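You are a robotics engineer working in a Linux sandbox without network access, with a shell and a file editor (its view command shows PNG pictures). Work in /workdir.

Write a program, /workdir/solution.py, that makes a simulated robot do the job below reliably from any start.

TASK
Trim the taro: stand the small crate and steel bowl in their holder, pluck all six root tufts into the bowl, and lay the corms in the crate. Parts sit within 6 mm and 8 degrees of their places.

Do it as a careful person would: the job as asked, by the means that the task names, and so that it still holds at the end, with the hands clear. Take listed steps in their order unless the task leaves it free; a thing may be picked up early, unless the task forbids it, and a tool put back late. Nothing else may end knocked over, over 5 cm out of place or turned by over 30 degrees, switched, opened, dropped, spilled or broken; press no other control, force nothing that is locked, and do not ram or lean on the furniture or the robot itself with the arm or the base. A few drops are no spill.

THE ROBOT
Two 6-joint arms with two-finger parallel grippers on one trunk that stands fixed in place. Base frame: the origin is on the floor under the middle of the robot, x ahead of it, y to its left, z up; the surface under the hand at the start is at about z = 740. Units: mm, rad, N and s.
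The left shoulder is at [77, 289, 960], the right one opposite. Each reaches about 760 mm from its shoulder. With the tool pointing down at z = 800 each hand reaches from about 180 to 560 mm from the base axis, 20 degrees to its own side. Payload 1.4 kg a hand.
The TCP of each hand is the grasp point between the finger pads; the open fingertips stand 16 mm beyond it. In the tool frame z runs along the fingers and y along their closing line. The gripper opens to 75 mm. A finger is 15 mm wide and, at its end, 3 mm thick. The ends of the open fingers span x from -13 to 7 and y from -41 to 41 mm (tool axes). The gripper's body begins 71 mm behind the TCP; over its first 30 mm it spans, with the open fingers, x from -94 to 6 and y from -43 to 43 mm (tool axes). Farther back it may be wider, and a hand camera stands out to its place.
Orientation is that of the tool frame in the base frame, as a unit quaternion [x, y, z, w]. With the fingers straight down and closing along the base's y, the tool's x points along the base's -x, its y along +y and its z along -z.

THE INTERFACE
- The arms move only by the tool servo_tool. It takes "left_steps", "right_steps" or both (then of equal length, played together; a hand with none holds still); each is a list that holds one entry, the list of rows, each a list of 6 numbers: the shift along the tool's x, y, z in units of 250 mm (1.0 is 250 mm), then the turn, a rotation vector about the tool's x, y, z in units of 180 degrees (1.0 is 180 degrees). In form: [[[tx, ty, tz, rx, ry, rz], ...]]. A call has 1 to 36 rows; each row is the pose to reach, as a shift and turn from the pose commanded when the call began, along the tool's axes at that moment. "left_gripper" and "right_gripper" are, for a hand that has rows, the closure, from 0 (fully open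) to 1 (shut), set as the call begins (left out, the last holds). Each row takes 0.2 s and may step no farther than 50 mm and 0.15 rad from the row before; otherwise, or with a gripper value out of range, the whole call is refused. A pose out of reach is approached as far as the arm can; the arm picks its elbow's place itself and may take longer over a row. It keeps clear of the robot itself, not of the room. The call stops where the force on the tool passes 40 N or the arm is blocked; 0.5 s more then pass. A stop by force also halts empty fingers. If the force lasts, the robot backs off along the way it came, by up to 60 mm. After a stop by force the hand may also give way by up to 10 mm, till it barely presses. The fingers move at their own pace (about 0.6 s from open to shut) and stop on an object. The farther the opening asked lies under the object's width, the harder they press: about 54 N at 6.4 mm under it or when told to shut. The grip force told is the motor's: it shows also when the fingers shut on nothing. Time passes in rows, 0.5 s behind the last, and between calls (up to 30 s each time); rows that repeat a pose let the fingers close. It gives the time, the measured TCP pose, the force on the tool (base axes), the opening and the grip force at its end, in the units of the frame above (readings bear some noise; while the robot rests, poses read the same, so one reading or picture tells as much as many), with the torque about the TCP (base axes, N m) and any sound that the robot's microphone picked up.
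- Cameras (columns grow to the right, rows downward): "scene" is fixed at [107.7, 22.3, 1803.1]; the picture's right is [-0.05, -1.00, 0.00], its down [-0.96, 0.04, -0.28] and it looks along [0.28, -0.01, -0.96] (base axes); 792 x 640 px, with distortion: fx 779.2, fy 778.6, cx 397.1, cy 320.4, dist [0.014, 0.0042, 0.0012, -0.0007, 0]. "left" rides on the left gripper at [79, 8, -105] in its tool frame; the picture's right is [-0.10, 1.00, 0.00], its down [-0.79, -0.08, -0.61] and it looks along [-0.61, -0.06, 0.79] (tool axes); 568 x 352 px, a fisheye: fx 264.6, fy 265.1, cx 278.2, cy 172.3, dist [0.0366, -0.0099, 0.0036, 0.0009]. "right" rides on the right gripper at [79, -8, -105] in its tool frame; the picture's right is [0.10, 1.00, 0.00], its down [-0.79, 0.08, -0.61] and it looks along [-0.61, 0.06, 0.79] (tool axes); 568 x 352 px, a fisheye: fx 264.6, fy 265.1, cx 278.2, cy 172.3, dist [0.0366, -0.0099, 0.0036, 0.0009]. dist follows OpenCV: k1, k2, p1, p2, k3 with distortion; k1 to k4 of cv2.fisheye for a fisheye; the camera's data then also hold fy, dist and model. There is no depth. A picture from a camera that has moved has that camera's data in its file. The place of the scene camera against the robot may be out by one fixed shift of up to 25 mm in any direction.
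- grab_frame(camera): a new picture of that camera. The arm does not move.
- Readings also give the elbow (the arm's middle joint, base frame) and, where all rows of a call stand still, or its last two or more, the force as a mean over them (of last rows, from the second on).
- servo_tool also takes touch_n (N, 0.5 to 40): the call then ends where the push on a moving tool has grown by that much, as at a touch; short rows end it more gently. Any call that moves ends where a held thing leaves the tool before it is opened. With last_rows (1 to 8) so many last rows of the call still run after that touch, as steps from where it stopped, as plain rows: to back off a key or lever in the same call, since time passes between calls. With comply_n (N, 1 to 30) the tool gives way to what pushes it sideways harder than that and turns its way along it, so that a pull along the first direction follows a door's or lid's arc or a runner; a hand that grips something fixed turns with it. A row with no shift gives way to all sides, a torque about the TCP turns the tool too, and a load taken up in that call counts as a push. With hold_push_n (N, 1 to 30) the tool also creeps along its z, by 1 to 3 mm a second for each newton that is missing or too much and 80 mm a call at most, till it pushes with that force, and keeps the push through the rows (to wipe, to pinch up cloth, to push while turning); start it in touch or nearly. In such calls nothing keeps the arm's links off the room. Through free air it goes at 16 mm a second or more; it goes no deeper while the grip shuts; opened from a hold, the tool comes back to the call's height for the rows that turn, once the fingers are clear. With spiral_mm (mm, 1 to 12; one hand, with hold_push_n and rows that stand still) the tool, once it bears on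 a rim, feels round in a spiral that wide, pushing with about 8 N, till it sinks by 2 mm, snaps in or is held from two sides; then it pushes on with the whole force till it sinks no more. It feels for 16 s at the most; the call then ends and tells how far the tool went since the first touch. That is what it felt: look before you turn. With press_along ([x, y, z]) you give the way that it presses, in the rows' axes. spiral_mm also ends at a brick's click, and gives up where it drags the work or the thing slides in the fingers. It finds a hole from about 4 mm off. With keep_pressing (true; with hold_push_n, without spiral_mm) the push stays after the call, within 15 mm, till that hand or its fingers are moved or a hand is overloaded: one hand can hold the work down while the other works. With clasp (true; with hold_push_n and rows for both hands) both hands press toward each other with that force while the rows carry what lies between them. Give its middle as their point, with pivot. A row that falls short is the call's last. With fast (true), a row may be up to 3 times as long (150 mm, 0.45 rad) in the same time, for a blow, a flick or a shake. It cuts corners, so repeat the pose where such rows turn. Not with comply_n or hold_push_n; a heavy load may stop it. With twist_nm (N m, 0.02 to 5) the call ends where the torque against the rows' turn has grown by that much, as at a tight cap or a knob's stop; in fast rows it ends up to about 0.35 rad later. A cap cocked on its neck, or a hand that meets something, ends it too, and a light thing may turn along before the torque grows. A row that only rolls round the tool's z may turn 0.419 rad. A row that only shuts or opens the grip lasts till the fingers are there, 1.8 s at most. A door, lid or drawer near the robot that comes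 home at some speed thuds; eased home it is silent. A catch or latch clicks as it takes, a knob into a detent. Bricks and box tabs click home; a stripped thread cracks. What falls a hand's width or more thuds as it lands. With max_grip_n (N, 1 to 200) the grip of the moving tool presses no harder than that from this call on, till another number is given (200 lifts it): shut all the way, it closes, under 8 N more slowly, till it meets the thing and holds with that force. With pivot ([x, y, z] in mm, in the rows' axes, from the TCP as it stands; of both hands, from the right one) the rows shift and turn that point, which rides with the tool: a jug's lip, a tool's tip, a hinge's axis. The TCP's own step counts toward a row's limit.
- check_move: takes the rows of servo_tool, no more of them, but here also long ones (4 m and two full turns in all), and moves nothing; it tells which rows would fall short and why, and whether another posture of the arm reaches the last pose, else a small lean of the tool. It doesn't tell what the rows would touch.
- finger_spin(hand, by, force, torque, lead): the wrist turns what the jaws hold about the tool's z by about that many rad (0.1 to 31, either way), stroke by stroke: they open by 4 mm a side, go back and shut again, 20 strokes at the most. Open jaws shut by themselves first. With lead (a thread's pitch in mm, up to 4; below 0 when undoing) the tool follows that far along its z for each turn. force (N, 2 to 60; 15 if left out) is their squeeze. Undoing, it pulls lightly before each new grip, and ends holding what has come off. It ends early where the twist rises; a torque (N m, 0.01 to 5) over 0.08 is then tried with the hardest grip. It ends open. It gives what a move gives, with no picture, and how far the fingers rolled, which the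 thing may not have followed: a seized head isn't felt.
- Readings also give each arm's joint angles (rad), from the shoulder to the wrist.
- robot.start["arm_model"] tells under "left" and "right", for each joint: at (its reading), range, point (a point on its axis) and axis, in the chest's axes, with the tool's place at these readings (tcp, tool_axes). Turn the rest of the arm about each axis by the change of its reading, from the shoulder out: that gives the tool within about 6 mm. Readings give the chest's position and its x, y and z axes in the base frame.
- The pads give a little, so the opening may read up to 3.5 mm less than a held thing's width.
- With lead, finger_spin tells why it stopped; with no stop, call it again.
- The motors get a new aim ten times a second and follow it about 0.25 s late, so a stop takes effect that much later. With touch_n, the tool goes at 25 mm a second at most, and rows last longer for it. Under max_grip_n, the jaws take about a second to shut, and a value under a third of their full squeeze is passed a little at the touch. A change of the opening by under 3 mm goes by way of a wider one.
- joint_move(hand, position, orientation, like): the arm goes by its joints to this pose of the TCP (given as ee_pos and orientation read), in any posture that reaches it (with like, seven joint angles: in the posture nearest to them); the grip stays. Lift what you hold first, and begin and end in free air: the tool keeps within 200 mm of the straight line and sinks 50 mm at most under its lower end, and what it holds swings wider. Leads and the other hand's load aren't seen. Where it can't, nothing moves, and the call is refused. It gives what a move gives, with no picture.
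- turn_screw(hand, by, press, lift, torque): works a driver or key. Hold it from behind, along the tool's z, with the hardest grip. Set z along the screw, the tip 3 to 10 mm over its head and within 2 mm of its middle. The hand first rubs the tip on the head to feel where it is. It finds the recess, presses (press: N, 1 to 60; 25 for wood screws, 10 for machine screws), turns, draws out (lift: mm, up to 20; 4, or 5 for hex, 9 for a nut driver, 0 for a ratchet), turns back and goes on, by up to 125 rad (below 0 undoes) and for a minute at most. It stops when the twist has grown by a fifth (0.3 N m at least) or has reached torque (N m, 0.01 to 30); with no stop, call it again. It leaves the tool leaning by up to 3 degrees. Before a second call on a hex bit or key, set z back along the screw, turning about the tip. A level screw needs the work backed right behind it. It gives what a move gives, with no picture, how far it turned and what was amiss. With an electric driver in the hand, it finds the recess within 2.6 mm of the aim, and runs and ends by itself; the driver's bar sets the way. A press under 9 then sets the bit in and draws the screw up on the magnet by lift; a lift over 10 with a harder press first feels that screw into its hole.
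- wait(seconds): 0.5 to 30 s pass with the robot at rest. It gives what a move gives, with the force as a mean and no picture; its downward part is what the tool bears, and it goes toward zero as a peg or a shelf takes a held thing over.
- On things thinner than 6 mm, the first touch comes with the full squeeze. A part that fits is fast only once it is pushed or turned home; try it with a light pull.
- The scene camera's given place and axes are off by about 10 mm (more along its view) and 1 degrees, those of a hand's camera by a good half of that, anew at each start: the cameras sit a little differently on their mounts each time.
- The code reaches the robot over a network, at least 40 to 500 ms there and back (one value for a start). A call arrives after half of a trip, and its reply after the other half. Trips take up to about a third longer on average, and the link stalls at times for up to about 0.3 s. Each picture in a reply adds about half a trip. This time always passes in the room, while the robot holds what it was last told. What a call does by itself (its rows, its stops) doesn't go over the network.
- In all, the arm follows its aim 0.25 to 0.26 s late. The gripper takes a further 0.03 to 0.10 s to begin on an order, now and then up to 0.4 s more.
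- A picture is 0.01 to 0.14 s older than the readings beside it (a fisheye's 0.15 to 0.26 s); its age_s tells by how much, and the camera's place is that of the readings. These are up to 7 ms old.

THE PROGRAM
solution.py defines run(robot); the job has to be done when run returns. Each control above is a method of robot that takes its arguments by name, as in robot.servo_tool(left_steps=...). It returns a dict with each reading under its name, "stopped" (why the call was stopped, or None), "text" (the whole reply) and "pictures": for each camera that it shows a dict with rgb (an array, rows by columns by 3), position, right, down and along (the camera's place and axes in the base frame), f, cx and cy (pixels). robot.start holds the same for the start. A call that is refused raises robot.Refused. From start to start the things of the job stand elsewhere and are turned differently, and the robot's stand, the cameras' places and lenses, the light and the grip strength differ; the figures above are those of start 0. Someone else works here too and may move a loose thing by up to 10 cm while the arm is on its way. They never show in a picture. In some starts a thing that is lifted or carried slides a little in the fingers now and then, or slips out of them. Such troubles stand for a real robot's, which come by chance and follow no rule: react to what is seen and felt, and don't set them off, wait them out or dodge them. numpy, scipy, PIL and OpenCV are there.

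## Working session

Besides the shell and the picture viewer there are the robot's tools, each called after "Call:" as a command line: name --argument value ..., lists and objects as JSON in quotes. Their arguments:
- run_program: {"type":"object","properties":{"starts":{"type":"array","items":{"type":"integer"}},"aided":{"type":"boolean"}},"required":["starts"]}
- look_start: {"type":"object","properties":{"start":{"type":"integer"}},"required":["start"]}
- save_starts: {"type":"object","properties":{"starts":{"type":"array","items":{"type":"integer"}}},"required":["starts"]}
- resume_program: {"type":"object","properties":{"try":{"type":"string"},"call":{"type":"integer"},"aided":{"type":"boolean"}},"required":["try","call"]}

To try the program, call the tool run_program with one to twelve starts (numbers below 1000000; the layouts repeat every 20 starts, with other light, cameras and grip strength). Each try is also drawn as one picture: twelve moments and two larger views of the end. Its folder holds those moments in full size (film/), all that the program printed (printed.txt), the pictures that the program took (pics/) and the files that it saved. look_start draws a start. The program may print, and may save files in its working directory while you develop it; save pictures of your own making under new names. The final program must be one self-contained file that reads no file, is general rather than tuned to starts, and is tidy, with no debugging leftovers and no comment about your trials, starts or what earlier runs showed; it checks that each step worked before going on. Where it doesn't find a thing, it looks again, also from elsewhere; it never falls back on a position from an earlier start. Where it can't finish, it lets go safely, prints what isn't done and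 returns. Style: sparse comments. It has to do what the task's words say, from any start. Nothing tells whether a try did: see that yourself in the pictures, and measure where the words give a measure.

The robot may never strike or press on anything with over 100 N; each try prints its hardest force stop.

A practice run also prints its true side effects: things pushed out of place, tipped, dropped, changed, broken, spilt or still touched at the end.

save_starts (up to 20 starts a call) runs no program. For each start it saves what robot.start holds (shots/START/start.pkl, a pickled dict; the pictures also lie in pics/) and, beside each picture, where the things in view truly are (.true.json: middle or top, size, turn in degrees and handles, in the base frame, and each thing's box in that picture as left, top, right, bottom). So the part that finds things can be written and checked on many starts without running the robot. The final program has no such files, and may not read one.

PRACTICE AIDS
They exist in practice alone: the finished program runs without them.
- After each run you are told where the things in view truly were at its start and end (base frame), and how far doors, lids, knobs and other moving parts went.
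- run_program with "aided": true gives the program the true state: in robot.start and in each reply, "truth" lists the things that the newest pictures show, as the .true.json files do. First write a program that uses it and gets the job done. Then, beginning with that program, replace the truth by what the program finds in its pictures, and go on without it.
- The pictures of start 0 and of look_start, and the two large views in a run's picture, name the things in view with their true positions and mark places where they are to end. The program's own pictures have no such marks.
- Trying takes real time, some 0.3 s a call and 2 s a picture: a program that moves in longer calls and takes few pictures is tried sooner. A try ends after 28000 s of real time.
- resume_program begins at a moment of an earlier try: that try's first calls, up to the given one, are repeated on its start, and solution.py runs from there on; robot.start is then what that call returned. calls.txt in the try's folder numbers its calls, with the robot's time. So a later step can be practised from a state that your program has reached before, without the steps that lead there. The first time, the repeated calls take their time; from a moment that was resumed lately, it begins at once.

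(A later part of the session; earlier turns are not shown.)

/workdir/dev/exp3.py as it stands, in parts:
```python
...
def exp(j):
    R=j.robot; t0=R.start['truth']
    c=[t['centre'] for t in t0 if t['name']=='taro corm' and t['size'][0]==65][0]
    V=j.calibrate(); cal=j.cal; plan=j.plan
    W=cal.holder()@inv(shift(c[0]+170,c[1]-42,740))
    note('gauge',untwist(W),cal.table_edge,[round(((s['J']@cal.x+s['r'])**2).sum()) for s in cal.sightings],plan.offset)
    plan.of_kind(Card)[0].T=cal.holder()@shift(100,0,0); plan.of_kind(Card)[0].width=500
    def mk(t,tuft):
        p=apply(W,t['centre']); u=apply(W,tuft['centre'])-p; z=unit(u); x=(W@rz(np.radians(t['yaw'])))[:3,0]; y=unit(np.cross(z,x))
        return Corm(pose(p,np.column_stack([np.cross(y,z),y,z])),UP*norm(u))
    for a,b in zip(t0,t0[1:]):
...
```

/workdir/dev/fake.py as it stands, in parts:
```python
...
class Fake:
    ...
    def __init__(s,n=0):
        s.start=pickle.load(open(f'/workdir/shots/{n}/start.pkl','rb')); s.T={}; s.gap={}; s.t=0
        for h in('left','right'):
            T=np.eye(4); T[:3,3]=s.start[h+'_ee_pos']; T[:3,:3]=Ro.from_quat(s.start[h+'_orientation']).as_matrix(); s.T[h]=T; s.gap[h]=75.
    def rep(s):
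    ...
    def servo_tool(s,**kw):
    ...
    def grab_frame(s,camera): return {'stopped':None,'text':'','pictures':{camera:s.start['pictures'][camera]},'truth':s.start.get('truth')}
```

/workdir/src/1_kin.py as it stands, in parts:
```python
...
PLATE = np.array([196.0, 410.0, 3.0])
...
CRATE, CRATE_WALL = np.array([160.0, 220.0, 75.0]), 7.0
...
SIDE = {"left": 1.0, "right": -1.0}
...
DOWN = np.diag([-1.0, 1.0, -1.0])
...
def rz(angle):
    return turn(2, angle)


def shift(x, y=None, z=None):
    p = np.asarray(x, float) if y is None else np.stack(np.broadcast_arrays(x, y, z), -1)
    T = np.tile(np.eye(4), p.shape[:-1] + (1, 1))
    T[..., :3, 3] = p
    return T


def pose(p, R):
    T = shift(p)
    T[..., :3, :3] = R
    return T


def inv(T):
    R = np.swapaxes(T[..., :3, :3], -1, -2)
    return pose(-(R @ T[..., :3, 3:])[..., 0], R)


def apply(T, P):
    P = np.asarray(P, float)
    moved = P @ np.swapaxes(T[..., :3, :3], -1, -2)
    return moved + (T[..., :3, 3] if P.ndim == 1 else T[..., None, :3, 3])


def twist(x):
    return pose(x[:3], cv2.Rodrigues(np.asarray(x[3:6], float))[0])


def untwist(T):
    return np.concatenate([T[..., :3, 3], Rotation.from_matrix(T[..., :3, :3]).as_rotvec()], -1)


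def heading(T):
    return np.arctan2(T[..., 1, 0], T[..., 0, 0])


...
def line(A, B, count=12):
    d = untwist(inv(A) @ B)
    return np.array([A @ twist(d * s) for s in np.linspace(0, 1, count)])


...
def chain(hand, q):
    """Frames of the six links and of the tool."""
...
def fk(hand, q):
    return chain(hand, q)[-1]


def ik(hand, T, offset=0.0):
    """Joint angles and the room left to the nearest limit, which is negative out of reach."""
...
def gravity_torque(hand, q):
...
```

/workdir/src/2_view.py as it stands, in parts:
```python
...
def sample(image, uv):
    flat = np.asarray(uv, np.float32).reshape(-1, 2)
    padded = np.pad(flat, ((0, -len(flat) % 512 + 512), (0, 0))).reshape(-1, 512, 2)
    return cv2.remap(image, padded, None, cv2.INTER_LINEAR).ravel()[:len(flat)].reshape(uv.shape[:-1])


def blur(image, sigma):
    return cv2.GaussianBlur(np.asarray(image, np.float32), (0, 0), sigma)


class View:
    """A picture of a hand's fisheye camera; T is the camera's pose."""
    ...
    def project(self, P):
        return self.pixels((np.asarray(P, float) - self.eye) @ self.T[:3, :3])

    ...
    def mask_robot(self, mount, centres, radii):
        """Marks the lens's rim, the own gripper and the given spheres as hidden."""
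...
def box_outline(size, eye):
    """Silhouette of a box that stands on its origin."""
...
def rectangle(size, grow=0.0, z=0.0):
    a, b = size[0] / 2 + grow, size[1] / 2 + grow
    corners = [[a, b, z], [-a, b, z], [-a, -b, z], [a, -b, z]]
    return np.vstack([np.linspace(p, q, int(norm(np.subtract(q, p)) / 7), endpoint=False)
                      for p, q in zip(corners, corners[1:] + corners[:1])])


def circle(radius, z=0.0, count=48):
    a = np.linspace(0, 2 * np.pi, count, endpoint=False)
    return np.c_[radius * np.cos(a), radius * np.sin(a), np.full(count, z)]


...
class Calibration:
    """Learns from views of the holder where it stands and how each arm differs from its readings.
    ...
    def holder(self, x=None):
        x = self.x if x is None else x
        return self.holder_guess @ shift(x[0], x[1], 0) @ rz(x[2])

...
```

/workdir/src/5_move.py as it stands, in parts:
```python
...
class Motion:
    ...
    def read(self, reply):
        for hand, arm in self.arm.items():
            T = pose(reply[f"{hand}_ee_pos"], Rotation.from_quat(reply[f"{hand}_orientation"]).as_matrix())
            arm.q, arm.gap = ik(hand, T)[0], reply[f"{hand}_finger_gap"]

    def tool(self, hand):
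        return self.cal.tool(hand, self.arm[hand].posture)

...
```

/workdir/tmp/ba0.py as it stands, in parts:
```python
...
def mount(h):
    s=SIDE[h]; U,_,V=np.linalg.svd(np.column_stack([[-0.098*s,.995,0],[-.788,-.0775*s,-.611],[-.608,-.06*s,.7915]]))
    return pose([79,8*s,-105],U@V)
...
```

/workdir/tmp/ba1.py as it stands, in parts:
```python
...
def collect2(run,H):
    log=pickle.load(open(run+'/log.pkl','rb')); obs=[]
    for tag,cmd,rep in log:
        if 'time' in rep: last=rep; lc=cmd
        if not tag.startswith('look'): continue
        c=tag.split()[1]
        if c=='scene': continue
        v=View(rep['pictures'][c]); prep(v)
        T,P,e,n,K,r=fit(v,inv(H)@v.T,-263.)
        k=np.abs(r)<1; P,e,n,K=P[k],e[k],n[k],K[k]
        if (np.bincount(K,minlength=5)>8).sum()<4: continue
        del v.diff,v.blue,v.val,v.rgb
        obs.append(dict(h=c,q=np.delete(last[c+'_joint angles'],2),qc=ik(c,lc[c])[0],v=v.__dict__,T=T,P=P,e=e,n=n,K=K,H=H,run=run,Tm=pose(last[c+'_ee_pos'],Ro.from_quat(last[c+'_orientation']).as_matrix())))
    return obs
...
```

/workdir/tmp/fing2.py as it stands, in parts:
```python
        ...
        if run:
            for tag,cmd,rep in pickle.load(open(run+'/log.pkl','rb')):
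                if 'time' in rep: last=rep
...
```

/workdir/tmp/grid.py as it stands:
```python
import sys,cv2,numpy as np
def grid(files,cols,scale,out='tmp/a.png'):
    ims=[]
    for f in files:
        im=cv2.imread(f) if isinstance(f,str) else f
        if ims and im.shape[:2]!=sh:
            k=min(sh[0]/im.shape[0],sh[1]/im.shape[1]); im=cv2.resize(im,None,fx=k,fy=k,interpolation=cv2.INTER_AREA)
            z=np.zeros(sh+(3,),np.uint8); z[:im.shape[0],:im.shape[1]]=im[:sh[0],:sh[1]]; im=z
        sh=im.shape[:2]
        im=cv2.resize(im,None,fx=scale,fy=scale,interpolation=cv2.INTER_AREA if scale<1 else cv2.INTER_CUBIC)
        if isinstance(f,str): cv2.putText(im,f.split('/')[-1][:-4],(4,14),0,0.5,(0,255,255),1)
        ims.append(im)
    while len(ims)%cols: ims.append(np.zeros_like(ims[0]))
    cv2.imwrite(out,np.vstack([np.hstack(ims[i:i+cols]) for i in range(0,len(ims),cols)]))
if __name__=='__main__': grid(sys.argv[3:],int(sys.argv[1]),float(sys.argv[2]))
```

View /workdir/tmp/a.png

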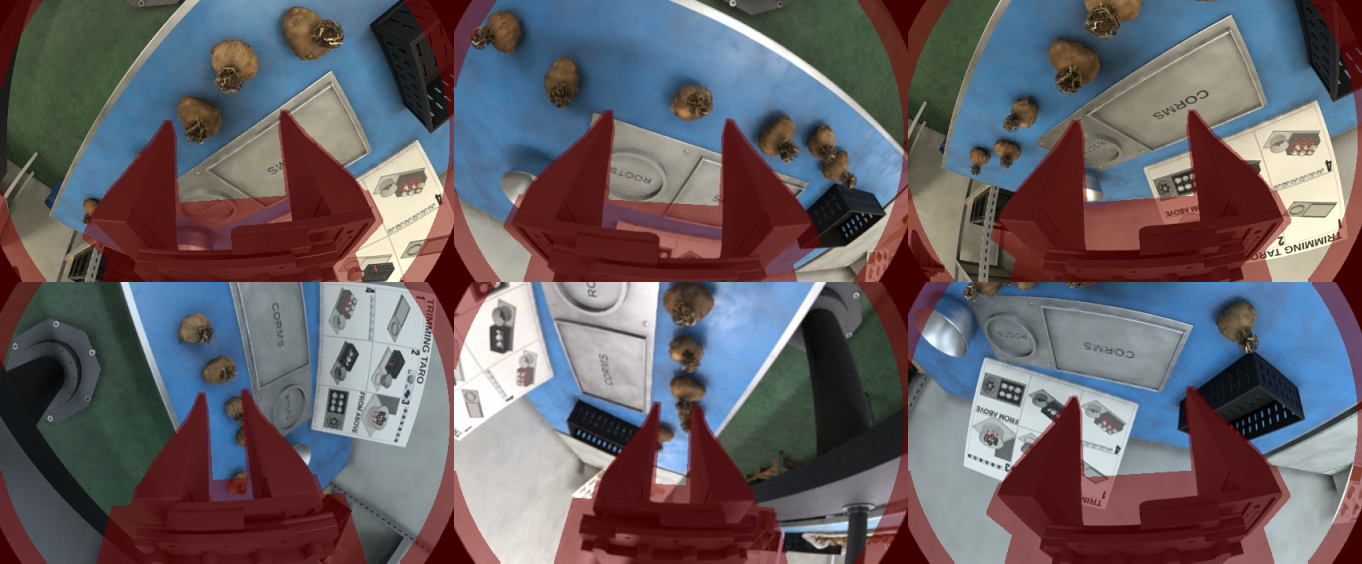

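```bash
cd /workdir; cat > tmp/dev.py <<'EOF'
import pickle,sys,json,glob,time,os
for f in sorted(glob.glob('/workdir/src/[1-8]_*.py')): exec(compile(open(f).read(),f,'exec'))
sys.path.insert(0,'/workdir/tmp')
from grid import grid
np.set_printoptions(precision=2,suppress=True,linewidth=200)
class Run:
    def __init__(s,run):
        s.dir=run=run if '/' in run else '/workdir/runs/'+run; s.D=D=pickle.load(open(run+'/log.pkl','rb')); s.log=D['log']
        s.cal=Calibration(); vars(s.cal).update(D['cal'])
        files=sorted(f for f in glob.glob(run+'/pics/*.png') if 'scene' not in f and '/000_' not in f)
        s.raw={d['call']:dict(d,file=f) for d,f in zip(D['views'],files)}; s.calls=list(s.raw)
        t0=D['start'].get('truth')
        if t0:
            c=[t['centre'] for t in t0 if t['name']=='taro corm' and t['size'][0]==65]
            if c: s.W=s.cal.holder()@inv(shift(c[0][0]+170,c[0][1]-42,740))
    def view(s,call,remask=False):
        d=s.raw[call]; rgb=cv2.imread(d['file'])[:,:,::-1]
        v=View(dict(rgb=rgb,f=d['f'][0],fy=d['f'][1],cx=d['c'][0],cy=d['c'][1],dist=d['k']),d['hand'],d['posture'],d['gap'])
        for k in('T','beside','call','truth','tool'): setattr(v,k,d[k])
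        v.clear=np.unpackbits(d['clear'])[:v.grey.size].reshape(v.grey.shape).astype(np.float32)
        if remask: v.mask_robot(s.cal.mount[v.hand],*v.beside)
        return v
    def img(s,call,label=True):
        im=cv2.imread(s.raw[call]['file'])
        if label: cv2.putText(im,'%d %s'%(call,s.raw[call]['hand']),(4,16),0,.6,(0,255,255),2)
        return im
    def truth(s,v,name): return [dict(t,p=apply(s.W,t['centre']),a=np.radians(t['yaw'])+heading(s.W)) for t in v.truth if t['name']==name]
def dot(im,uv,c=(0,0,255),r=2):
    for u in np.atleast_2d(uv):
        if np.abs(u).max()<5000: cv2.circle(im,(int(round(u[0]*16)),int(round(u[1]*16))),int(r*16),c,1 if r>2 else -1,cv2.LINE_AA,4)
EOF
python - <<'EOF'
exec(open('/workdir/tmp/dev.py').read())
R=Run('005_start0'); print(R.calls)
ims=[]
for c in (44,50,53,103,108,111,114,115,117):
    im=R.img(c); v=R.view(c)
    for t in R.truth(v,'root tuft'): dot(im,v.project(t['p']))
    for t in R.truth(v,'taro corm'): dot(im,v.project(t['p']),(0,255,0))
    dot(im,v.project(v.tool[:3,3]),(255,255,0))
    ims.append(im[:280,110:460])
grid(ims,3,1.25)
EOF
```

```text
[3, 5, 7, 9, 11, 13, 15, 17, 19, 21, 23, 25, 28, 30, 32, 34, 36, 38, 41, 44, 50, 53, 55, 58, 64, 65, 67, 80, 81, 85, 91, 94, 100, 103, 106, 108, 111, 114, 115, 117, 133, 134, 138, 144, 147, 152, 154, 157, 159, 165, 171, 172, 174, 183, 184, 188, 194, 201, 205, 207, 209, 214, 216, 220, 227, 230, 232, 234, 239, 241, 245]
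```

View /workdir/tmp/a.png

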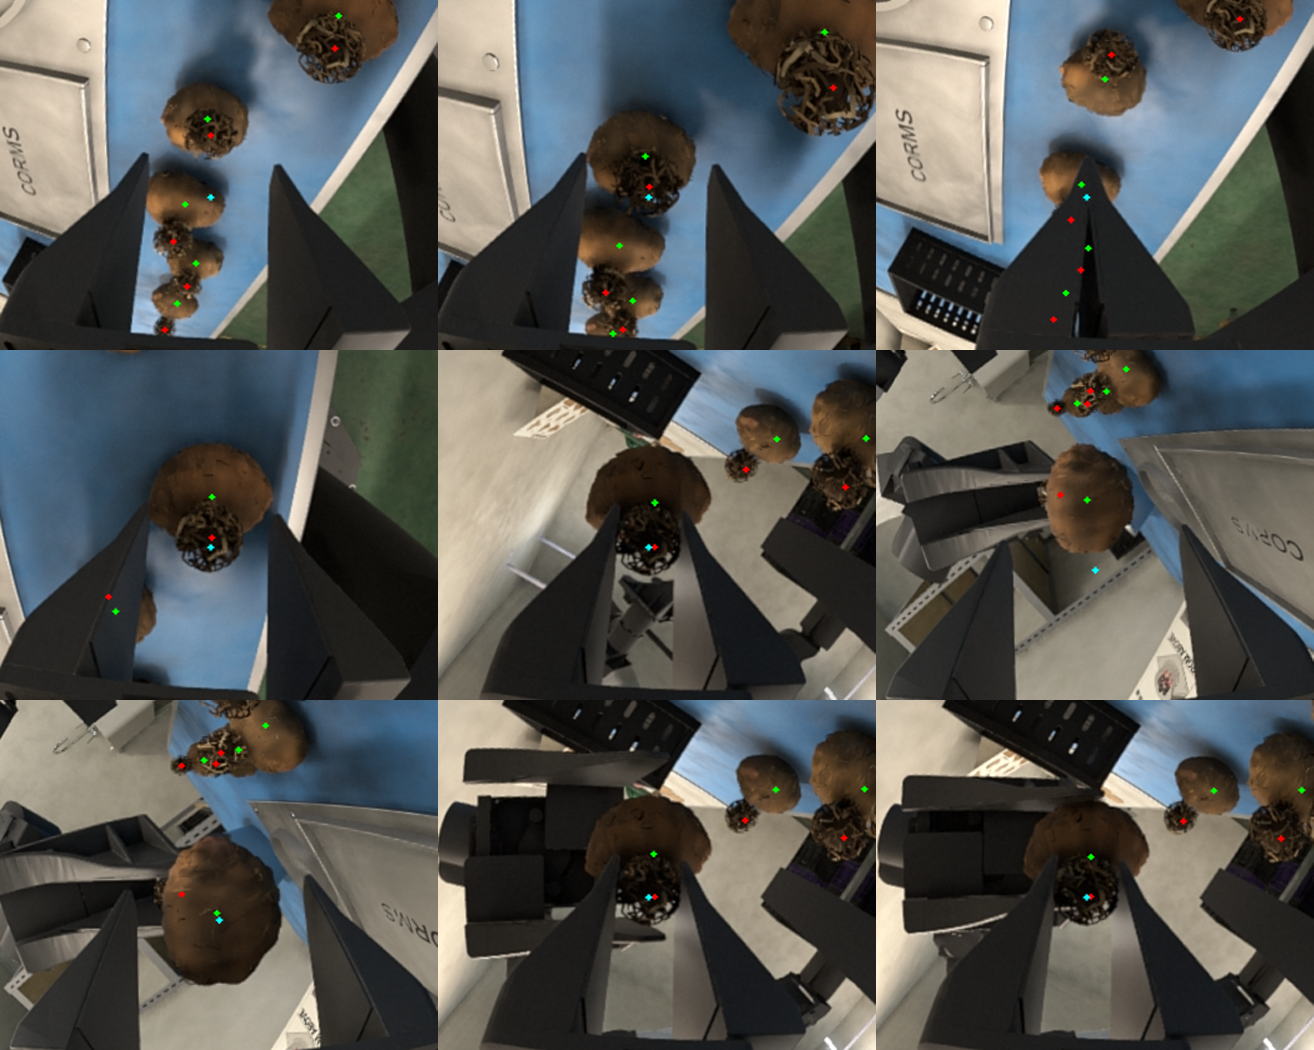

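```bash
cd /workdir; sed -n 48,53p runs/005_start0/calls.txt | cut -c1-200; cat > solution.py <<'EOF'
def run(robot):
    z=[[[0.]*6]]
    for g in (42,36,31,27,23,19,15):
        r=robot.servo_tool(right_steps=z,right_gripper=1-g/75,max_grip_n=15)
        p=robot.grab_frame(camera='right')
        print(g,r['right_finger_gap'],r['right_finger_force'],r['right_ee_pos'],[(t['centre'],t['yaw'],t['tilt']) for t in p['truth'] if abs(t['centre'][1]+125)<30])
EOF
```

```text
48 87.2 s servo_tool
49 88.2 s servo_tool
50 88.4 s grab_frame
51 92.1 s servo_tool
52 93.7 s servo_tool
53 93.8 s grab_frame
```

Call:
resume_program --try "005_start0" --call 50 --aided true

```text
start 0: the program ran to its end; ended at 98 s after 14 calls; force stops 0; side effects: none; picture: runs/006_start0/film.png
truly, at the start (base frame, mm): small crate middle [506.0, 299.0, 777.0], turned -102.0 degrees; steel bowl middle [521.0, -358.0, 771.0], turned 123.0 degrees; taro corm middle [332.0, 169.0, 761.0], turned -31.0 degrees; root tuft middle [337.0, 179.0, 796.0], turned -31.0 degrees; taro corm middle [327.0, 54.0, 760.0], turned 15.0 degrees; root tuft middle [329.0, 43.0, 791.0], turned 15.0 degrees; taro corm middle [350.0, -28.0, 759.0], turned 2.0 degrees; root tuft middle [349.0, -27.0, 793.0], turned 2.0 degrees; taro corm middle [349.0, -110.0, 758.0], turned 5.0 degrees; root tuft middle [343.0, -122.0, 786.0], turned 5.0 degrees; taro corm middle [305.0, -191.0, 760.0], turned -175.0 degrees; root tuft middle [308.0, -187.0, 794.0], turned -175.0 degrees; taro corm middle [340.0, -282.0, 759.0], turned 47.0 degrees; root tuft middle [329.0, -273.0, 789.0], turned 47.0 degrees
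truly, at the end (base frame, mm): small crate middle [506.0, 299.0, 777.0], turned -102.0 degrees; steel bowl middle [521.0, -358.0, 771.0], turned 123.0 degrees; taro corm middle [332.0, 169.0, 761.0], turned -31.0 degrees; root tuft middle [337.0, 179.0, 796.0], turned -31.0 degrees; taro corm middle [327.0, 54.0, 760.0], turned 15.0 degrees; root tuft middle [329.0, 43.0, 791.0], turned 15.0 degrees; taro corm middle [350.0, -28.0, 759.0], turned 2.0 degrees; root tuft middle [349.0, -27.0, 793.0], turned 2.0 degrees; taro corm middle [354.0, -119.0, 757.0], turned -1.0 degrees; root tuft middle [354.0, -144.0, 776.0], turned -1.0 degrees; taro corm middle [305.0, -191.0, 760.0], turned -175.0 degrees; root tuft middle [308.0, -187.0, 794.0], turned -175.0 degrees; taro corm middle [340.0, -282.0, 759.0], turned 47.0 degrees; root tuft middle [329.0, -273.0, 789.0], turned 47.0 degrees; leaflet middle [772.0, -51.0, 873.0], turned -87.0 degrees
42 44.1 0.0 [339.6, -131.8, 787.8] [([349.0, -110.0, 758.0], 5.0, 22), ([343.0, -122.0, 786.0], 5.0, 22)]
36 38.1 0.0 [339.7, -132.2, 788.0] [([349.0, -110.0, 758.0], 5.0, 22), ([343.0, -122.0, 786.0], 5.0, 22)]
31 31.8 0.0 [339.6, -132.1, 788.0] [([349.0, -110.0, 758.0], 5.0, 22), ([343.0, -122.0, 786.0], 5.0, 22)]
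27 27.6 0.1 [339.8, -132.3, 788.0] [([349.0, -110.0, 758.0], 4.0, 23), ([343.0, -123.0, 786.0], 4.0, 24)]
23 24.5 0.1 [339.7, -132.0, 788.0] [([350.0, -115.0, 759.0], -2.0, 34), ([345.0, -134.0, 783.0], -2.0, 34)]
19 21.3 0.0 [340.1, -132.5, 787.9] [([354.0, -121.0, 758.0], -2.0, 52), ([355.0, -148.0, 774.0], -2.0, 52)]
15 15.4 0.1 [339.8, -132.4, 787.9] [([354.0, -119.0, 757.0], -1.0, 46), ([354.0, -144.0, 776.0], -1.0, 46)]
```

```bash
cd /workdir
cat > tmp/t2.py <<'EOF'
exec(open('/workdir/tmp/dev.py').read())
def rd(r,h): return pose(r[h+'_ee_pos'],Rotation.from_quat(r[h+'_orientation']).as_matrix())
def jt(hand,q,p):
    s,F=SIDE[hand],chain(hand,q); axes=[[0,0,-s],[0,1,0],[0,1,0],[0,1,0],[0,0,s],[-s,0,0]]
    return np.array([np.cross(F[j][:3,:3]@a,p-F[j][:3,3])[2]/1000 for j,a in enumerate(axes)])
rows=[]
for s in (0,1,7,10):
    R=Run(f'005_start{s}'); A={h:rd(R.D['start'],h) for h in SIDE}; last=R.D['start']; prev=None
    for i,(n,k,r) in enumerate(R.log):
        if n=='servo_tool':
            for h in SIDE:
                if h+'_steps' in k:
                    A[h]=A[h]@twist(np.array(k[h+'_steps'][0][-1])*np.repeat([250,np.pi],3))
                    q0,q1=ik(h,rd(last,h))[0],ik(h,rd(r,h))[0]
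                    if r[h+'_finger_gap']>20: rows.append((s,h,q1-q0,ik(h,A[h])[0]-q1,gravity_torque(h,q1),len(k[h+'_steps'][0])))
            last=r
        if n=='grab_frame' and k['camera'] in SIDE:
            h=k['camera']
            for t in r['truth']:
                if t['name']=={'left':'small crate','right':'steel bowl'}[h] and t['centre'][2]>790 and R.log[i-1][0]!='wait':
                    q=ik(h,rd(last,h))[0]; print(s,h[0],'aim-q',np.round(1000*(ik(h,A[h])[0]-q)),'lever',jt(h,q,np.array(t['centre'])),'q2 %.2f'%q[2])
for j in range(6):
    for s in (0,1,7,10):
      for h in SIDE:
        d=np.array([(r[2][j],r[3][j]) for r in rows if r[0]==s and r[1]==h and abs(r[2][j])>.03])*1000
        up,dn=d[d[:,0]>0,1],d[d[:,0]<0,1]; print('%4.0f/%4.0f±%.0f'%(np.median(up),np.median(dn),np.median(np.abs(np.r_[up-np.median(up),dn-np.median(dn)]))*1.5),end=' ')
    print()
EOF
python tmp/t2.py
```

```text
0 l aim-q [  1. -22. -25.   0.  -2.  -1.] lever [-0.   -0.41 -0.27 -0.05 -0.07 -0.  ] q2 1.73
0 l aim-q [  1.  -0.   2. -15. -26.  -3.] lever [-0.   -0.42 -0.28 -0.06 -0.07 -0.  ] q2 1.71
0 r aim-q [ -1. -18. -17.   2.   5.  -6.] lever [-0.   -0.43 -0.27 -0.05  0.1  -0.03] q2 1.62
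0 r aim-q [  5.   4. -15.  -7.   9.   7.] lever [-0.   -0.44 -0.28 -0.05  0.1  -0.03] q2 1.61
1 l aim-q [  2. -22. -20.  -3.   8.   7.] lever [ 0.   -0.43 -0.28 -0.05  0.06  0.01] q2 1.61
1 l aim-q [ -2.  -3. -23.  -7.  13.   9.] lever [ 0.   -0.44 -0.29 -0.06  0.05  0.  ] q2 1.61
1 r aim-q [ -2. -29. -13. -15.   3.  -4.] lever [-0.   -0.56 -0.37 -0.13  0.02 -0.03] q2 1.40
1 r aim-q [ -4.  -8. -13. -11.   6.  -8.] lever [-0.   -0.57 -0.38 -0.15  0.02 -0.03] q2 1.41
7 l aim-q [ -1. -22. -19.   6. -10.   6.] lever [-0.   -0.43 -0.24  0.   -0.08 -0.  ] q2 1.29
7 l aim-q [ -3.  -5. -20.   6. -26.   5.] lever [-0.   -0.43 -0.24 -0.   -0.08 -0.  ] q2 1.28
7 r aim-q [ -0. -25. -12. -11.  -2.   1.] lever [-0.   -0.49 -0.33 -0.11  0.07 -0.03] q2 1.62
7 r aim-q [ -3.   8. -21.  -9.  13.  -7.] lever [-0.   -0.5  -0.34 -0.12  0.07 -0.03] q2 1.61
10 l aim-q [ -2.  35. -94.  44.   3.   6.] lever [ 0.   -0.57 -0.33 -0.07  0.05 -0.  ] q2 0.54
10 l aim-q [  2. -20. -24. 139.  17.   6.] lever [ 0.   -0.58 -0.33 -0.08  0.05 -0.  ] q2 0.47
10 r aim-q [ -4. -22. -21.  -6.  -4.   0.] lever [-0.   -0.54 -0.37 -0.14 -0.03  0.03] q2 1.55
10 r aim-q [ -0.   5.  -0. -27.   4.  11.] lever [-0.   -0.55 -0.38 -0.15 -0.02  0.03] q2 1.54
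   7/  -3±5    3/  -1±4    1/  -6±2    5/  -3±3    4/  -5±3    4/  -4±3    1/  -3±5    4/  -5±4 
  14/ -13±9   15/ -10±6   12/ -14±7   11/ -16±6   18/ -12±7   13/ -13±4   10/ -15±5   12/ -13±7 
   9/ -16±13   10/ -11±7    6/ -12±12    7/ -11±7    8/ -13±9    5/ -12±6    3/ -11±17    9/ -20±14 
   5/  -7±11    4/ -10±5    6/  -5±11    6/ -12±8    3/  -5±8    7/  -6±5    8/  -6±15    6/ -10±11 
   7/  -9±2    2/  -7±3    4/  -9±3    7/ -10±3   10/ -11±4    7/  -9±3    5/ -10±3   10/ -10±2 
   7/   1±8   11/  -9±6    5/  -6±9    4/  -7±5    4/  -8±4    7/  -8±4    2/  -8±5    7/ -10±5 
```

```bash
cd /workdir; cat > tmp/t2.py <<'EOF'
exec(open('/workdir/tmp/dev.py').read())
def rd(r,h): return pose(r[h+'_ee_pos'],Rotation.from_quat(r[h+'_orientation']).as_matrix())
im=np.full((2*400,3*450,3),255,np.uint8); cols=[(255,0,0),(0,0,255),(0,160,0),(0,0,0)]
for si,s in enumerate((0,1,7,10)):
    R=Run(f'005_start{s}'); A={h:rd(R.D['start'],h) for h in SIDE}; last=R.D['start']
    for i,(n,k,r) in enumerate(R.log):
        if n=='servo_tool':
            for h in SIDE:
                if h+'_steps' in k:
                    A[h]=A[h]@twist(np.array(k[h+'_steps'][0][-1])*np.repeat([250,np.pi],3))
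                    q0,q1=ik(h,rd(last,h))[0],ik(h,rd(r,h))[0]
                    if len(k[h+'_steps'][0])==2 and r[h+'_finger_gap']>45:
                        a=(ik(h,A[h])[0]-q0)*1000; m=(q1-q0)*1000
                        for j in range(6):
                            if abs(a[j])<37 and abs(m[j])<33: cv2.circle(im,(int(j%3*450+225+6*a[j]),int(j//3*400+200-6*m[j])),3,cols[si],-1 if h=='left' else 1)
            last=r
for j in range(6):
    x,y=j%3*450+225,j//3*400+200
    for t in range(-30,31,10): cv2.line(im,(x+6*t,y-190),(x+6*t,y+190),(200,200,200)); cv2.line(im,(x-210,y+6*t),(x+210,y+6*t),(200,200,200))
    cv2.line(im,(x-180,y+180),(x+180,y-180),(150,150,150))
cv2.imwrite('tmp/a.png',im)
EOF
python tmp/t2.py
```

```text
(no output)
```

View /workdir/tmp/a.png

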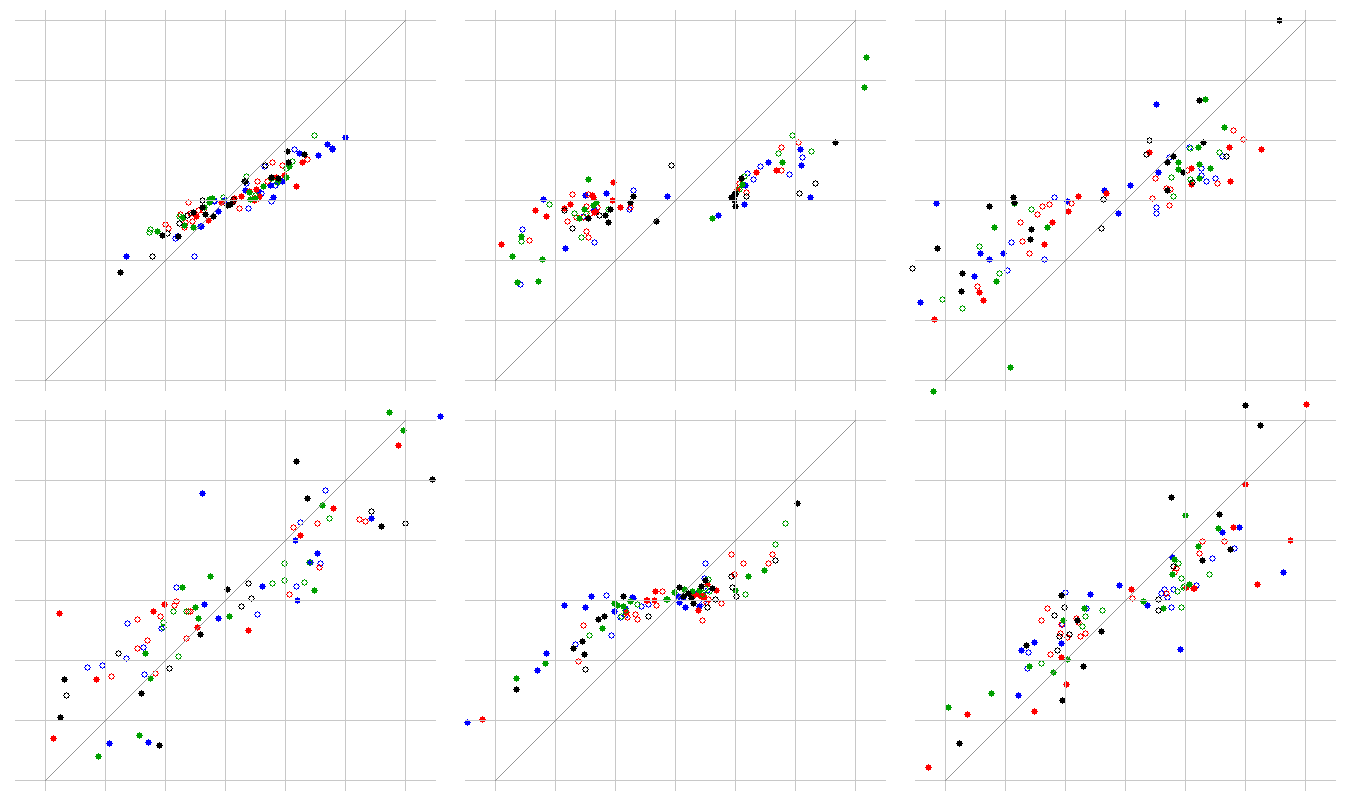

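```bash
cd /workdir; cat > tmp/t2.py <<'EOF'
exec(open('/workdir/tmp/dev.py').read())
def rd(r,h): return pose(r[h+'_ee_pos'],Rotation.from_quat(r[h+'_orientation']).as_matrix())
def ja(r,h): return np.delete(r[h+'_joint angles'],2)
for s in (0,7):
    R=Run(f'005_start{s}')
    for h in SIDE:
        d=np.array([ik(h,rd(r,h))[0]-ja(r,h) for n,k,r in R.log if n=='servo_tool'])*1000; print(d.mean(0),d.std(0))
        d=np.array([np.array(r[h+'_ee_pos'])-fk(h,ja(r,h))[:3,3] for n,k,r in R.log if n=='servo_tool']); print(d.mean(0),d.std(0))
R=Run('005_start1'); A={h:rd(R.D['start'],h) for h in SIDE}; last=R.D['start']; n_=0
for i,(n,k,r) in enumerate(R.log):
    if n=='servo_tool':
        for h in SIDE:
            if h+'_steps' in k:
                B=A[h]; A[h]=A[h]@twist(np.array(k[h+'_steps'][0][-1])*np.repeat([250,np.pi],3))
                if 41<i<68 or 146<i<160: print(i+1,h[0],len(k[h+'_steps'][0]),'daim',np.round(1000*(ik(h,A[h])[0]-ik(h,B)[0])).astype(int),'moved',np.round(1000*(ja(r,h)-ja(last,h))).astype(int),'lag',np.round(1000*(ik(h,A[h])[0]-ja(r,h))).astype(int),'%.1f'%(r['time']-last['time']))
        last=r
EOF
python tmp/t2.py
```

```text
[ 0.05  0.05 -0.03 -0.07 -0.31 -0.02] [0.69 1.27 2.03 3.02 0.89 2.44]
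[ 0.02 -0.05 -0.  ] [0.22 0.21 0.23]
[ 0.03  0.03 -0.21 -0.07 -0.39  0.02] [0.75 0.97 1.2  1.82 1.24 1.08]
[0.04 0.03 0.04] [0.31 0.23 0.29]
[ 0.1  -0.13  0.27 -0.24  0.05  0.43] [0.6  1.31 1.96 2.49 0.83 1.62]
[ 0.01 -0.02  0.01] [0.21 0.21 0.27]
[-0.18  0.13 -0.12  0.1  -0.08  0.05] [0.87 1.04 1.5  2.24 1.1  1.25]
[ 0.04 -0.04  0.01] [0.24 0.3  0.26]
43 r 2 daim [  2   0 -20  -5   6  -4] moved [ 2  1 -2 -7  7 -8] lag [  3  11 -16  -9   8  -4] 1.2
44 r 2 daim [ 3  0  0 -2  0 16] moved [ 5  2 -4 -5  7 10] lag [  1   9 -12  -6   1   3] 1.2
45 r 2 daim [-11 -22   0  17 -17 -13] moved [-5 -2 -1  2 -5 -5] lag [ -5 -11 -11   9 -11  -5] 1.2
46 r 2 daim [-5 -3 17  6 -5 12] moved [-4 -5  0  5 -9  3] lag [-6 -9  5 10 -7  4] 1.2
48 r 4 daim [ -35  183  -31 -171   -8  -50] moved [ -38  162  -14 -152  -10  -42] lag [ -4  13 -12  -9  -5  -4] 2.1
50 r 1 daim [0 0 0 0 0 0] moved [  0   7 -11   0   0   0] lag [-4  6 -1 -9 -5 -4] 3.2
51 r 5 daim [   9 -173  -89  253    1   -1] moved [   4 -151  -78  238   -6   -1] lag [  1 -16 -11   6   2  -4] 1.9
53 r 13 daim [ -292   334    74  -988 -1351  -941] moved [ -287   310    59  -964 -1335  -936] lag [ -5   8   3 -18 -14 -10] 4.5
55 l 16 daim [  947   968  -123 -1845 -1231   721] moved [  942   953  -120 -1818 -1232   695] lag [  6  12   3 -33  -4  22] 4.5
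56 l 2 daim [  6   0  38 -25   0  19] moved [  2   4  24 -35   0  24] lag [ 10   8  17 -23  -4  17] 1.2
57 l 2 daim [  3 -22 -21  19   0 -17] moved [ 5  0  0 -7  0  2] lag [  8 -14  -4   3  -4  -2] 1.2
58 l 2 daim [-9 -2 -9 13  0 -9] moved [ -1   0  -9  15   0 -16] lag [  0 -16  -4   0  -4   5] 1.2
59 l 2 daim [-1 -3 -2  2  0 16] moved [ 0 -2  0 -1  0 16] lag [ -1 -17  -6   3  -4   5] 1.2
61 l 5 daim [ 110  111  -94 -136  107  131] moved [ 103   80  -92 -115   97  126] lag [  5  14  -8 -17   6  10] 2.3
62 l 2 daim [  5   3  20 -12   0   7] moved [  3   4   1 -18   0   8] lag [  7  12  11 -11   6   8] 1.2
63 l 2 daim [  0 -21   3  23   0 -16] moved [ 2  0  9  7  0 -7] lag [ 5 -9  5  6  6 -1] 1.2
64 l 2 daim [  0  -2 -18 -13   1  12] moved [ 2  2 -3  4  2  0] lag [  3 -13 -10 -11   5  11] 1.3
65 l 2 daim [-8 -5 -1 -3  0  2] moved [-4 -2 -4  0  2  0] lag [ -1 -16  -7 -14   3  13] 1.2
68 l 1 daim [0 0 0 0 0 0] moved [  0  -2   0 -18   3   9] lag [ -1 -14  -7   4   0   4] 2.6
148 r 12 daim [ 251  237  -50   -1  560 1560] moved [ 249  232  -51   -7  543 1557] lag [  8  15 -10   3  11  12] 3.9
149 r 2 daim [ 7  3 18 20  6  6] moved [ 7  9  4 14  8 11] lag [7 9 4 9 9 6] 1.2
150 r 2 daim [  0 -24   0 -15 -11 -15] moved [ 4 -2  1  0  0 -4] lag [  3 -13   3  -6  -2  -5] 1.2
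151 r 2 daim [ -9  -4 -18  -4  -4  -2] moved [-4 -3 -5 -3 -1 -7] lag [ -2 -14 -11  -7  -5   0] 1.3
152 r 2 daim [-5 -1 18 -4 -2 14] moved [ -5  -5   2 -13  -2   7] lag [ -2 -10   5   2  -5   6] 1.2
154 r 4 daim [ -55   92   78 -169   14  -77] moved [ -52   75   77 -165    3  -61] lag [-5  7  6 -2  6 -9] 2.1
155 r 2 daim [ -4 -22   1  16   0  -4] moved [-4 -4  1  8  0 -4] lag [ -5 -11   6   6   6  -9] 1.2
156 r 2 daim [ -1  -4   2 -17   1  -2] moved [ 0  0  0 -1  0 -1] lag [ -6 -15   8 -10   7 -11] 1.4
157 r 2 daim [  0   0 -20   0   1  12] moved [-1  0  0 -9  0  1] lag [ -5 -15 -12  -1   8   0] 1.2
159 r 1 daim [0 0 0 0 0 0] moved [-2  0 -1  0  0  0] lag [ -3 -15 -11  -1   8   0] 1.7
160 r 5 daim [   9 -112  -96  218   -5   -4] moved [   5 -110  -96  211    0    0] lag [  1 -18 -11   6   3  -4] 1.8
```

```bash
cd /workdir; cat > tmp/t2.py <<'EOF'
exec(open('/workdir/tmp/dev.py').read())
ims=[]
for s,idx in ((0,18),(1,19),(7,18),(10,19)):
    R=Run(f'005_start{s}'); v=R.view(R.calls[idx])
    for h in SIDE:
        c=[]
        for w in [R.view(k) for k in R.calls[:18] if R.raw[k]['hand']==h]:
            uv=w.project(apply(R.cal.holder(),rectangle(PLATE,-30))); ok=sample(w.clear,uv)>.9
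            c+=list(np.column_stack([sample(w.rgb[...,i].astype(np.float32),uv) for i in range(3)])[ok])
        print(s,h,np.median(c,0),end=' ')
    L=np.log(blur(v.rgb[...,0]*.6+v.rgb[...,1]*.4,.5)+12); k=np.ones((3,3),np.uint8); k5=cv2.getStructuringElement(cv2.MORPH_ELLIPSE,(5,5))
    t=blur(cv2.morphologyEx(L,cv2.MORPH_CLOSE,k5)-cv2.morphologyEx(L,cv2.MORPH_OPEN,k5),1.)
    g=lambda a:cv2.cvtColor(np.clip(a,0,255).astype(np.uint8),cv2.COLOR_GRAY2BGR)
    ims+=[x[:230,70:500] for x in (v.rgb[...,::-1].copy(),g(t*500),g(128-v.blueness*300))]
grid(ims,3,1.05)
EOF
python tmp/t2.py
```

```text
0 left [130.88 123.99 110.81] 0 right [177.7  164.76 146.97] 1 left [135.73 129.22 113.29] 1 right [150.92 147.03 136.23] 7 left [113.45 112.71 105.  ] 7 right [133.59 128.91 117.75] 10 left [128.59 124.69 119.44] 10 right [154.97 149.25 139.69] 
```

View /workdir/tmp/a.png

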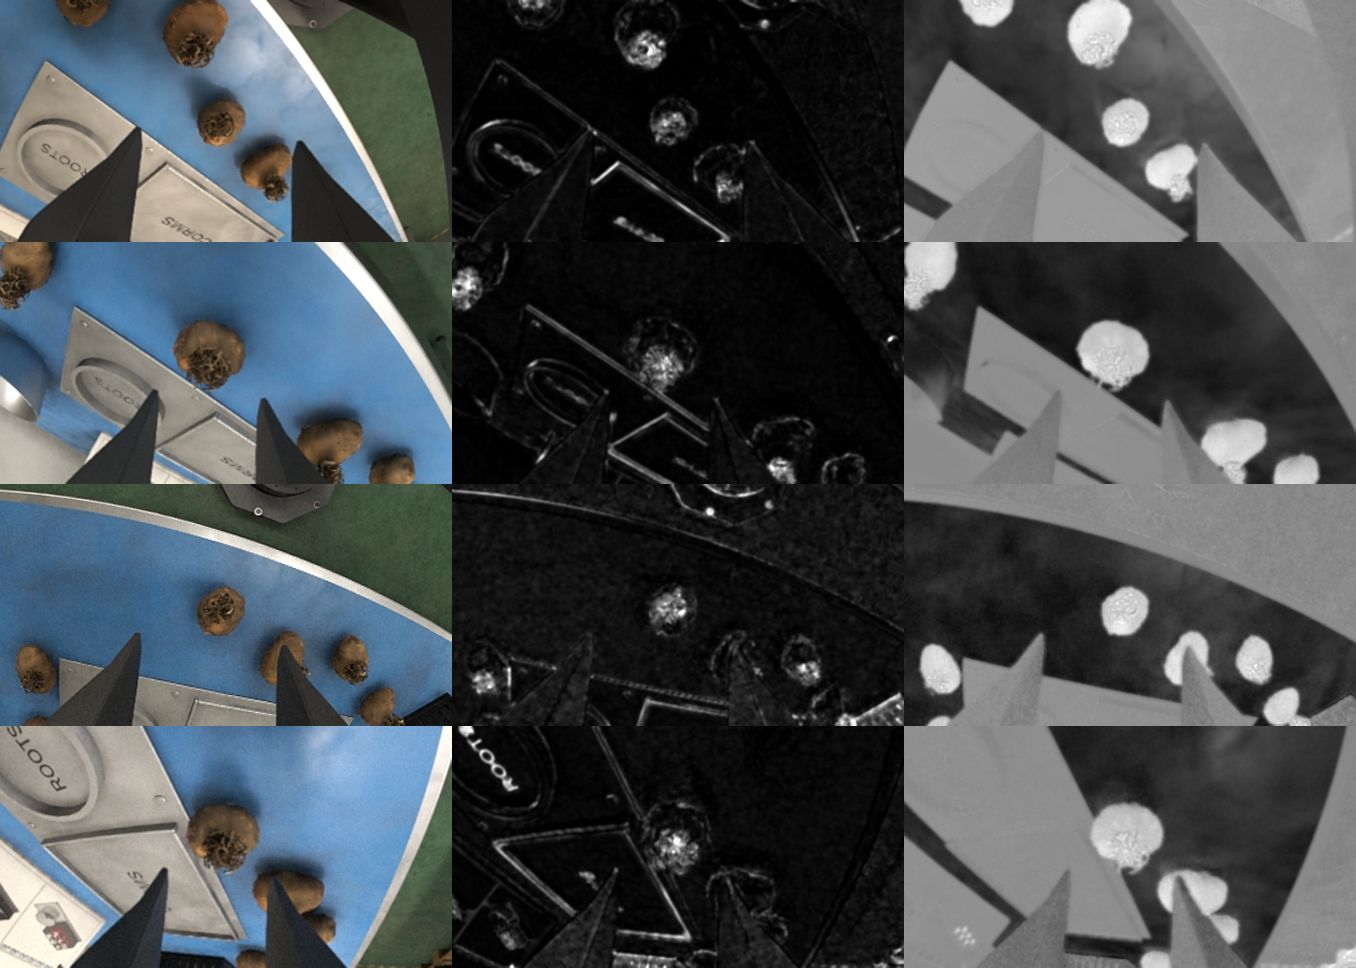

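```bash
cd /workdir; cat > tmp/t2.py <<'EOF'
exec(open('/workdir/tmp/dev.py').read())
ims=[]
for s,idx in ((0,(-14,-10,-7,-3)),(7,(-14,-10,-7,-3)),(10,(-14,-10,-7,-3))):
    R=Run(f'005_start{s}')
    for i in idx:
        v=R.view(R.calls[i]); im=R.img(R.calls[i])
        for t in R.truth(v,'small crate'):
            T=shift(t['p']-[0,0,37.5])@rz(t['a']+np.pi/2); dot(im,v.project(apply(T,box_outline(CRATE,apply(inv(T),v.eye))[0][::3])),r=1)
        for t in R.truth(v,'steel bowl'):
            T=shift(t['p']-[0,0,31.5]); dot(im,v.project(apply(T,circle(70,63,36))),r=1); dot(im,v.project(apply(T,circle(50,0,24))),(0,255,0),r=1)
        ims.append(im[:270,40:530])
grid([ims[i] for i in (0,4,8,1,5,9,2,6,10,3,7,11)],3,.92)
EOF
python tmp/t2.py
```

```text
(no output)
```

View /workdir/tmp/a.png

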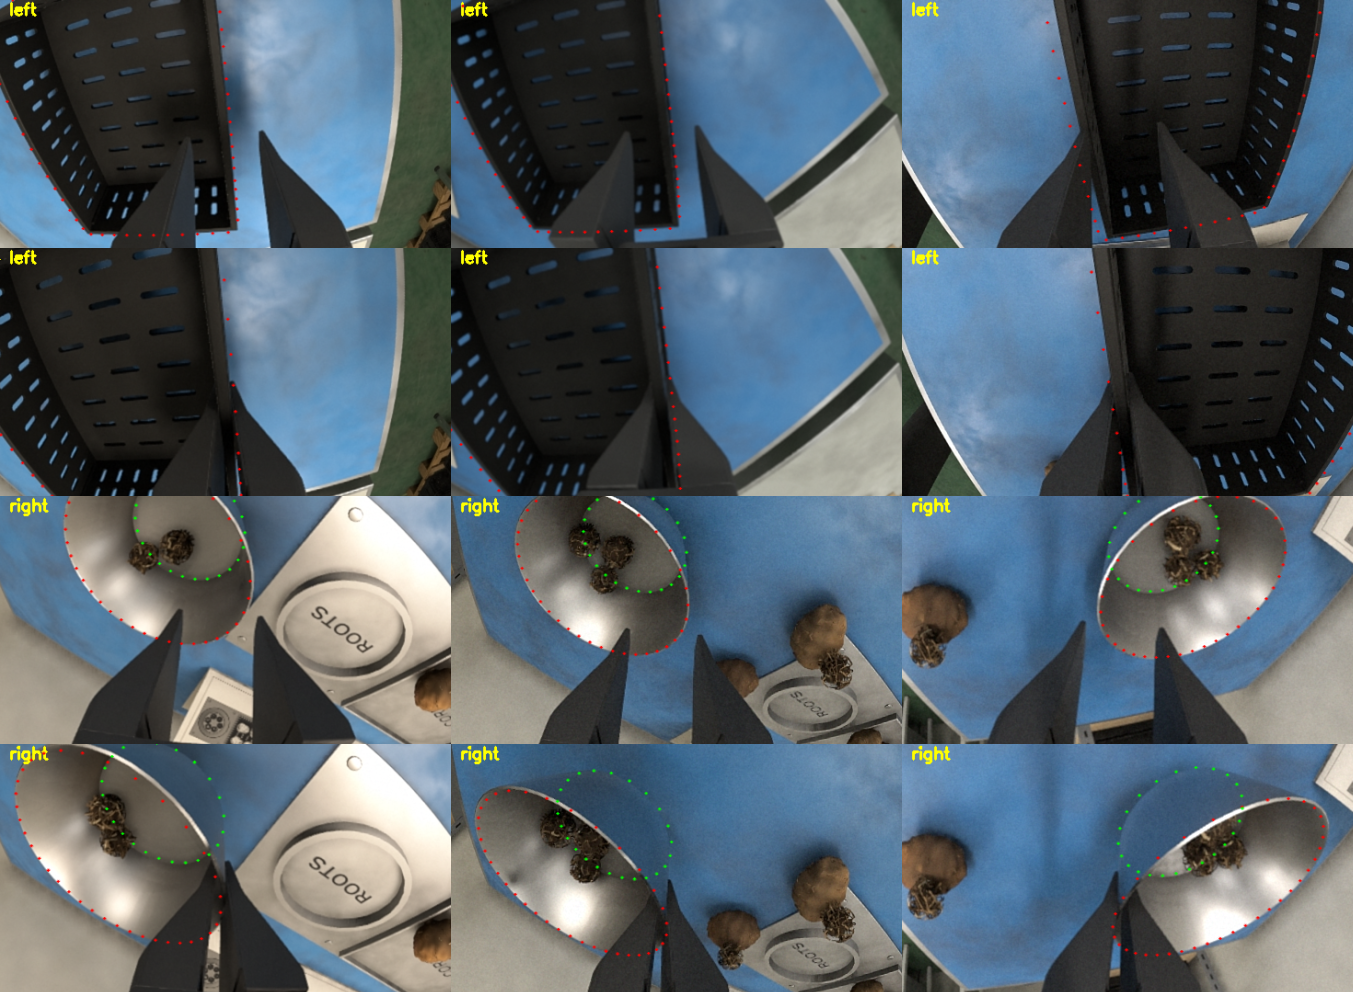

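```bash
cd /workdir; cat > tmp/t2.py <<'EOF'
exec(open('/workdir/tmp/dev.py').read())
def rd(r,h): return pose(r[h+'_ee_pos'],Rotation.from_quat(r[h+'_orientation']).as_matrix())
def ja(r,h): return np.delete(r[h+'_joint angles'],2)
for s in (0,1,7,10):
    R=Run(f'005_start{s}')
    for h in SIDE:
        S=A=rd(R.D['start'],h); last=R.D['start']; D=[]
        for i,(n,k,r) in enumerate(R.log):
            if n=='servo_tool':
                if h+'_steps' in k:
                    A=A@twist(np.array(k[h+'_steps'][0][-1])*np.repeat([250,np.pi],3))
                    if r[h+'_finger_gap']>30 and r[h+'_finger_force']<3: D.append((A,ja(r,h),ja(r,h)-ja(last,h)))
                last=r
        As,Q,M=map(np.array,zip(*D)); ok=np.abs(M)>.012
        def f(x): return ((ik(h,S@twist(x[:6])@inv(S)@As)[0]-Q-np.sign(M)*x[6:12])*ok).ravel()*1000
        x=least_squares(f,np.zeros(12),loss='soft_l1',f_scale=2,x_scale=[1,1,1]+[.003]*9).x
        r=f(x).reshape(-1,6)
        print(s,h[0],'E',x[:3].round(1),(x[3:6]*1000).round(0),'to DOWN',(untwist(inv(S)@pose(S[:3,3],DOWN))[3:]*1000).round(0),'fric',(x[6:]*1000).round(0),'mad',np.array([np.median(np.abs(r[ok[:,j],j])) for j in range(6)]).round(0))
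EOF
python tmp/t2.py
```

```text
0 l E [-0.2  1.1  1. ] [-4.  4. -4.] to DOWN [-10.   2.  -6.] fric [ 3. 14. 10.  5.  6.  6.] mad [3. 4. 7. 7. 2. 4.]
0 r E [ 0.1 -0.2  0.1] [4. 2. 0.] to DOWN [ 6. -2.  6.] fric [ 3. 11.  9.  5.  4.  6.] mad [2. 5. 5. 4. 3. 4.]
1 l E [-0.1 -0.1 -0.3] [-3.  1.  1.] to DOWN [10.  0.  4.] fric [ 4. 13.  7.  5.  6.  4.] mad [2. 2. 5. 6. 2. 6.]
1 r E [ 0.9 -0.2  0.6] [ 1.  3. -0.] to DOWN [10.  4.  0.] fric [ 5. 11. 11.  8.  8.  6.] mad [2. 4. 3. 4. 3. 2.]
7 l E [-0.1 -0.1  1. ] [-4.  2. -1.] to DOWN [-10.  -2.  -4.] fric [ 3. 12.  7.  4.  8.  5.] mad [2. 2. 5. 4. 2. 3.]
7 r E [ 0.  -0.4  0.4] [ 1.  2. -3.] to DOWN [ 0.  0. -4.] fric [ 5. 12.  7.  6.  8.  7.] mad [2. 2. 2. 2. 1. 3.]
10 l E [ 1.1 -0.3  1.3] [-2.  4. -2.] to DOWN [-10.   2.  -6.] fric [ 3. 13.  6.  7.  7.  4.] mad [ 2.  4.  7. 11.  2.  5.]
10 r E [ 0.7 -0.3  0.3] [ 2.  5. -4.] to DOWN [-8. -4. -4.] fric [ 5. 12. 15.  8.  8.  5.] mad [2. 4. 6. 7. 2. 3.]
```

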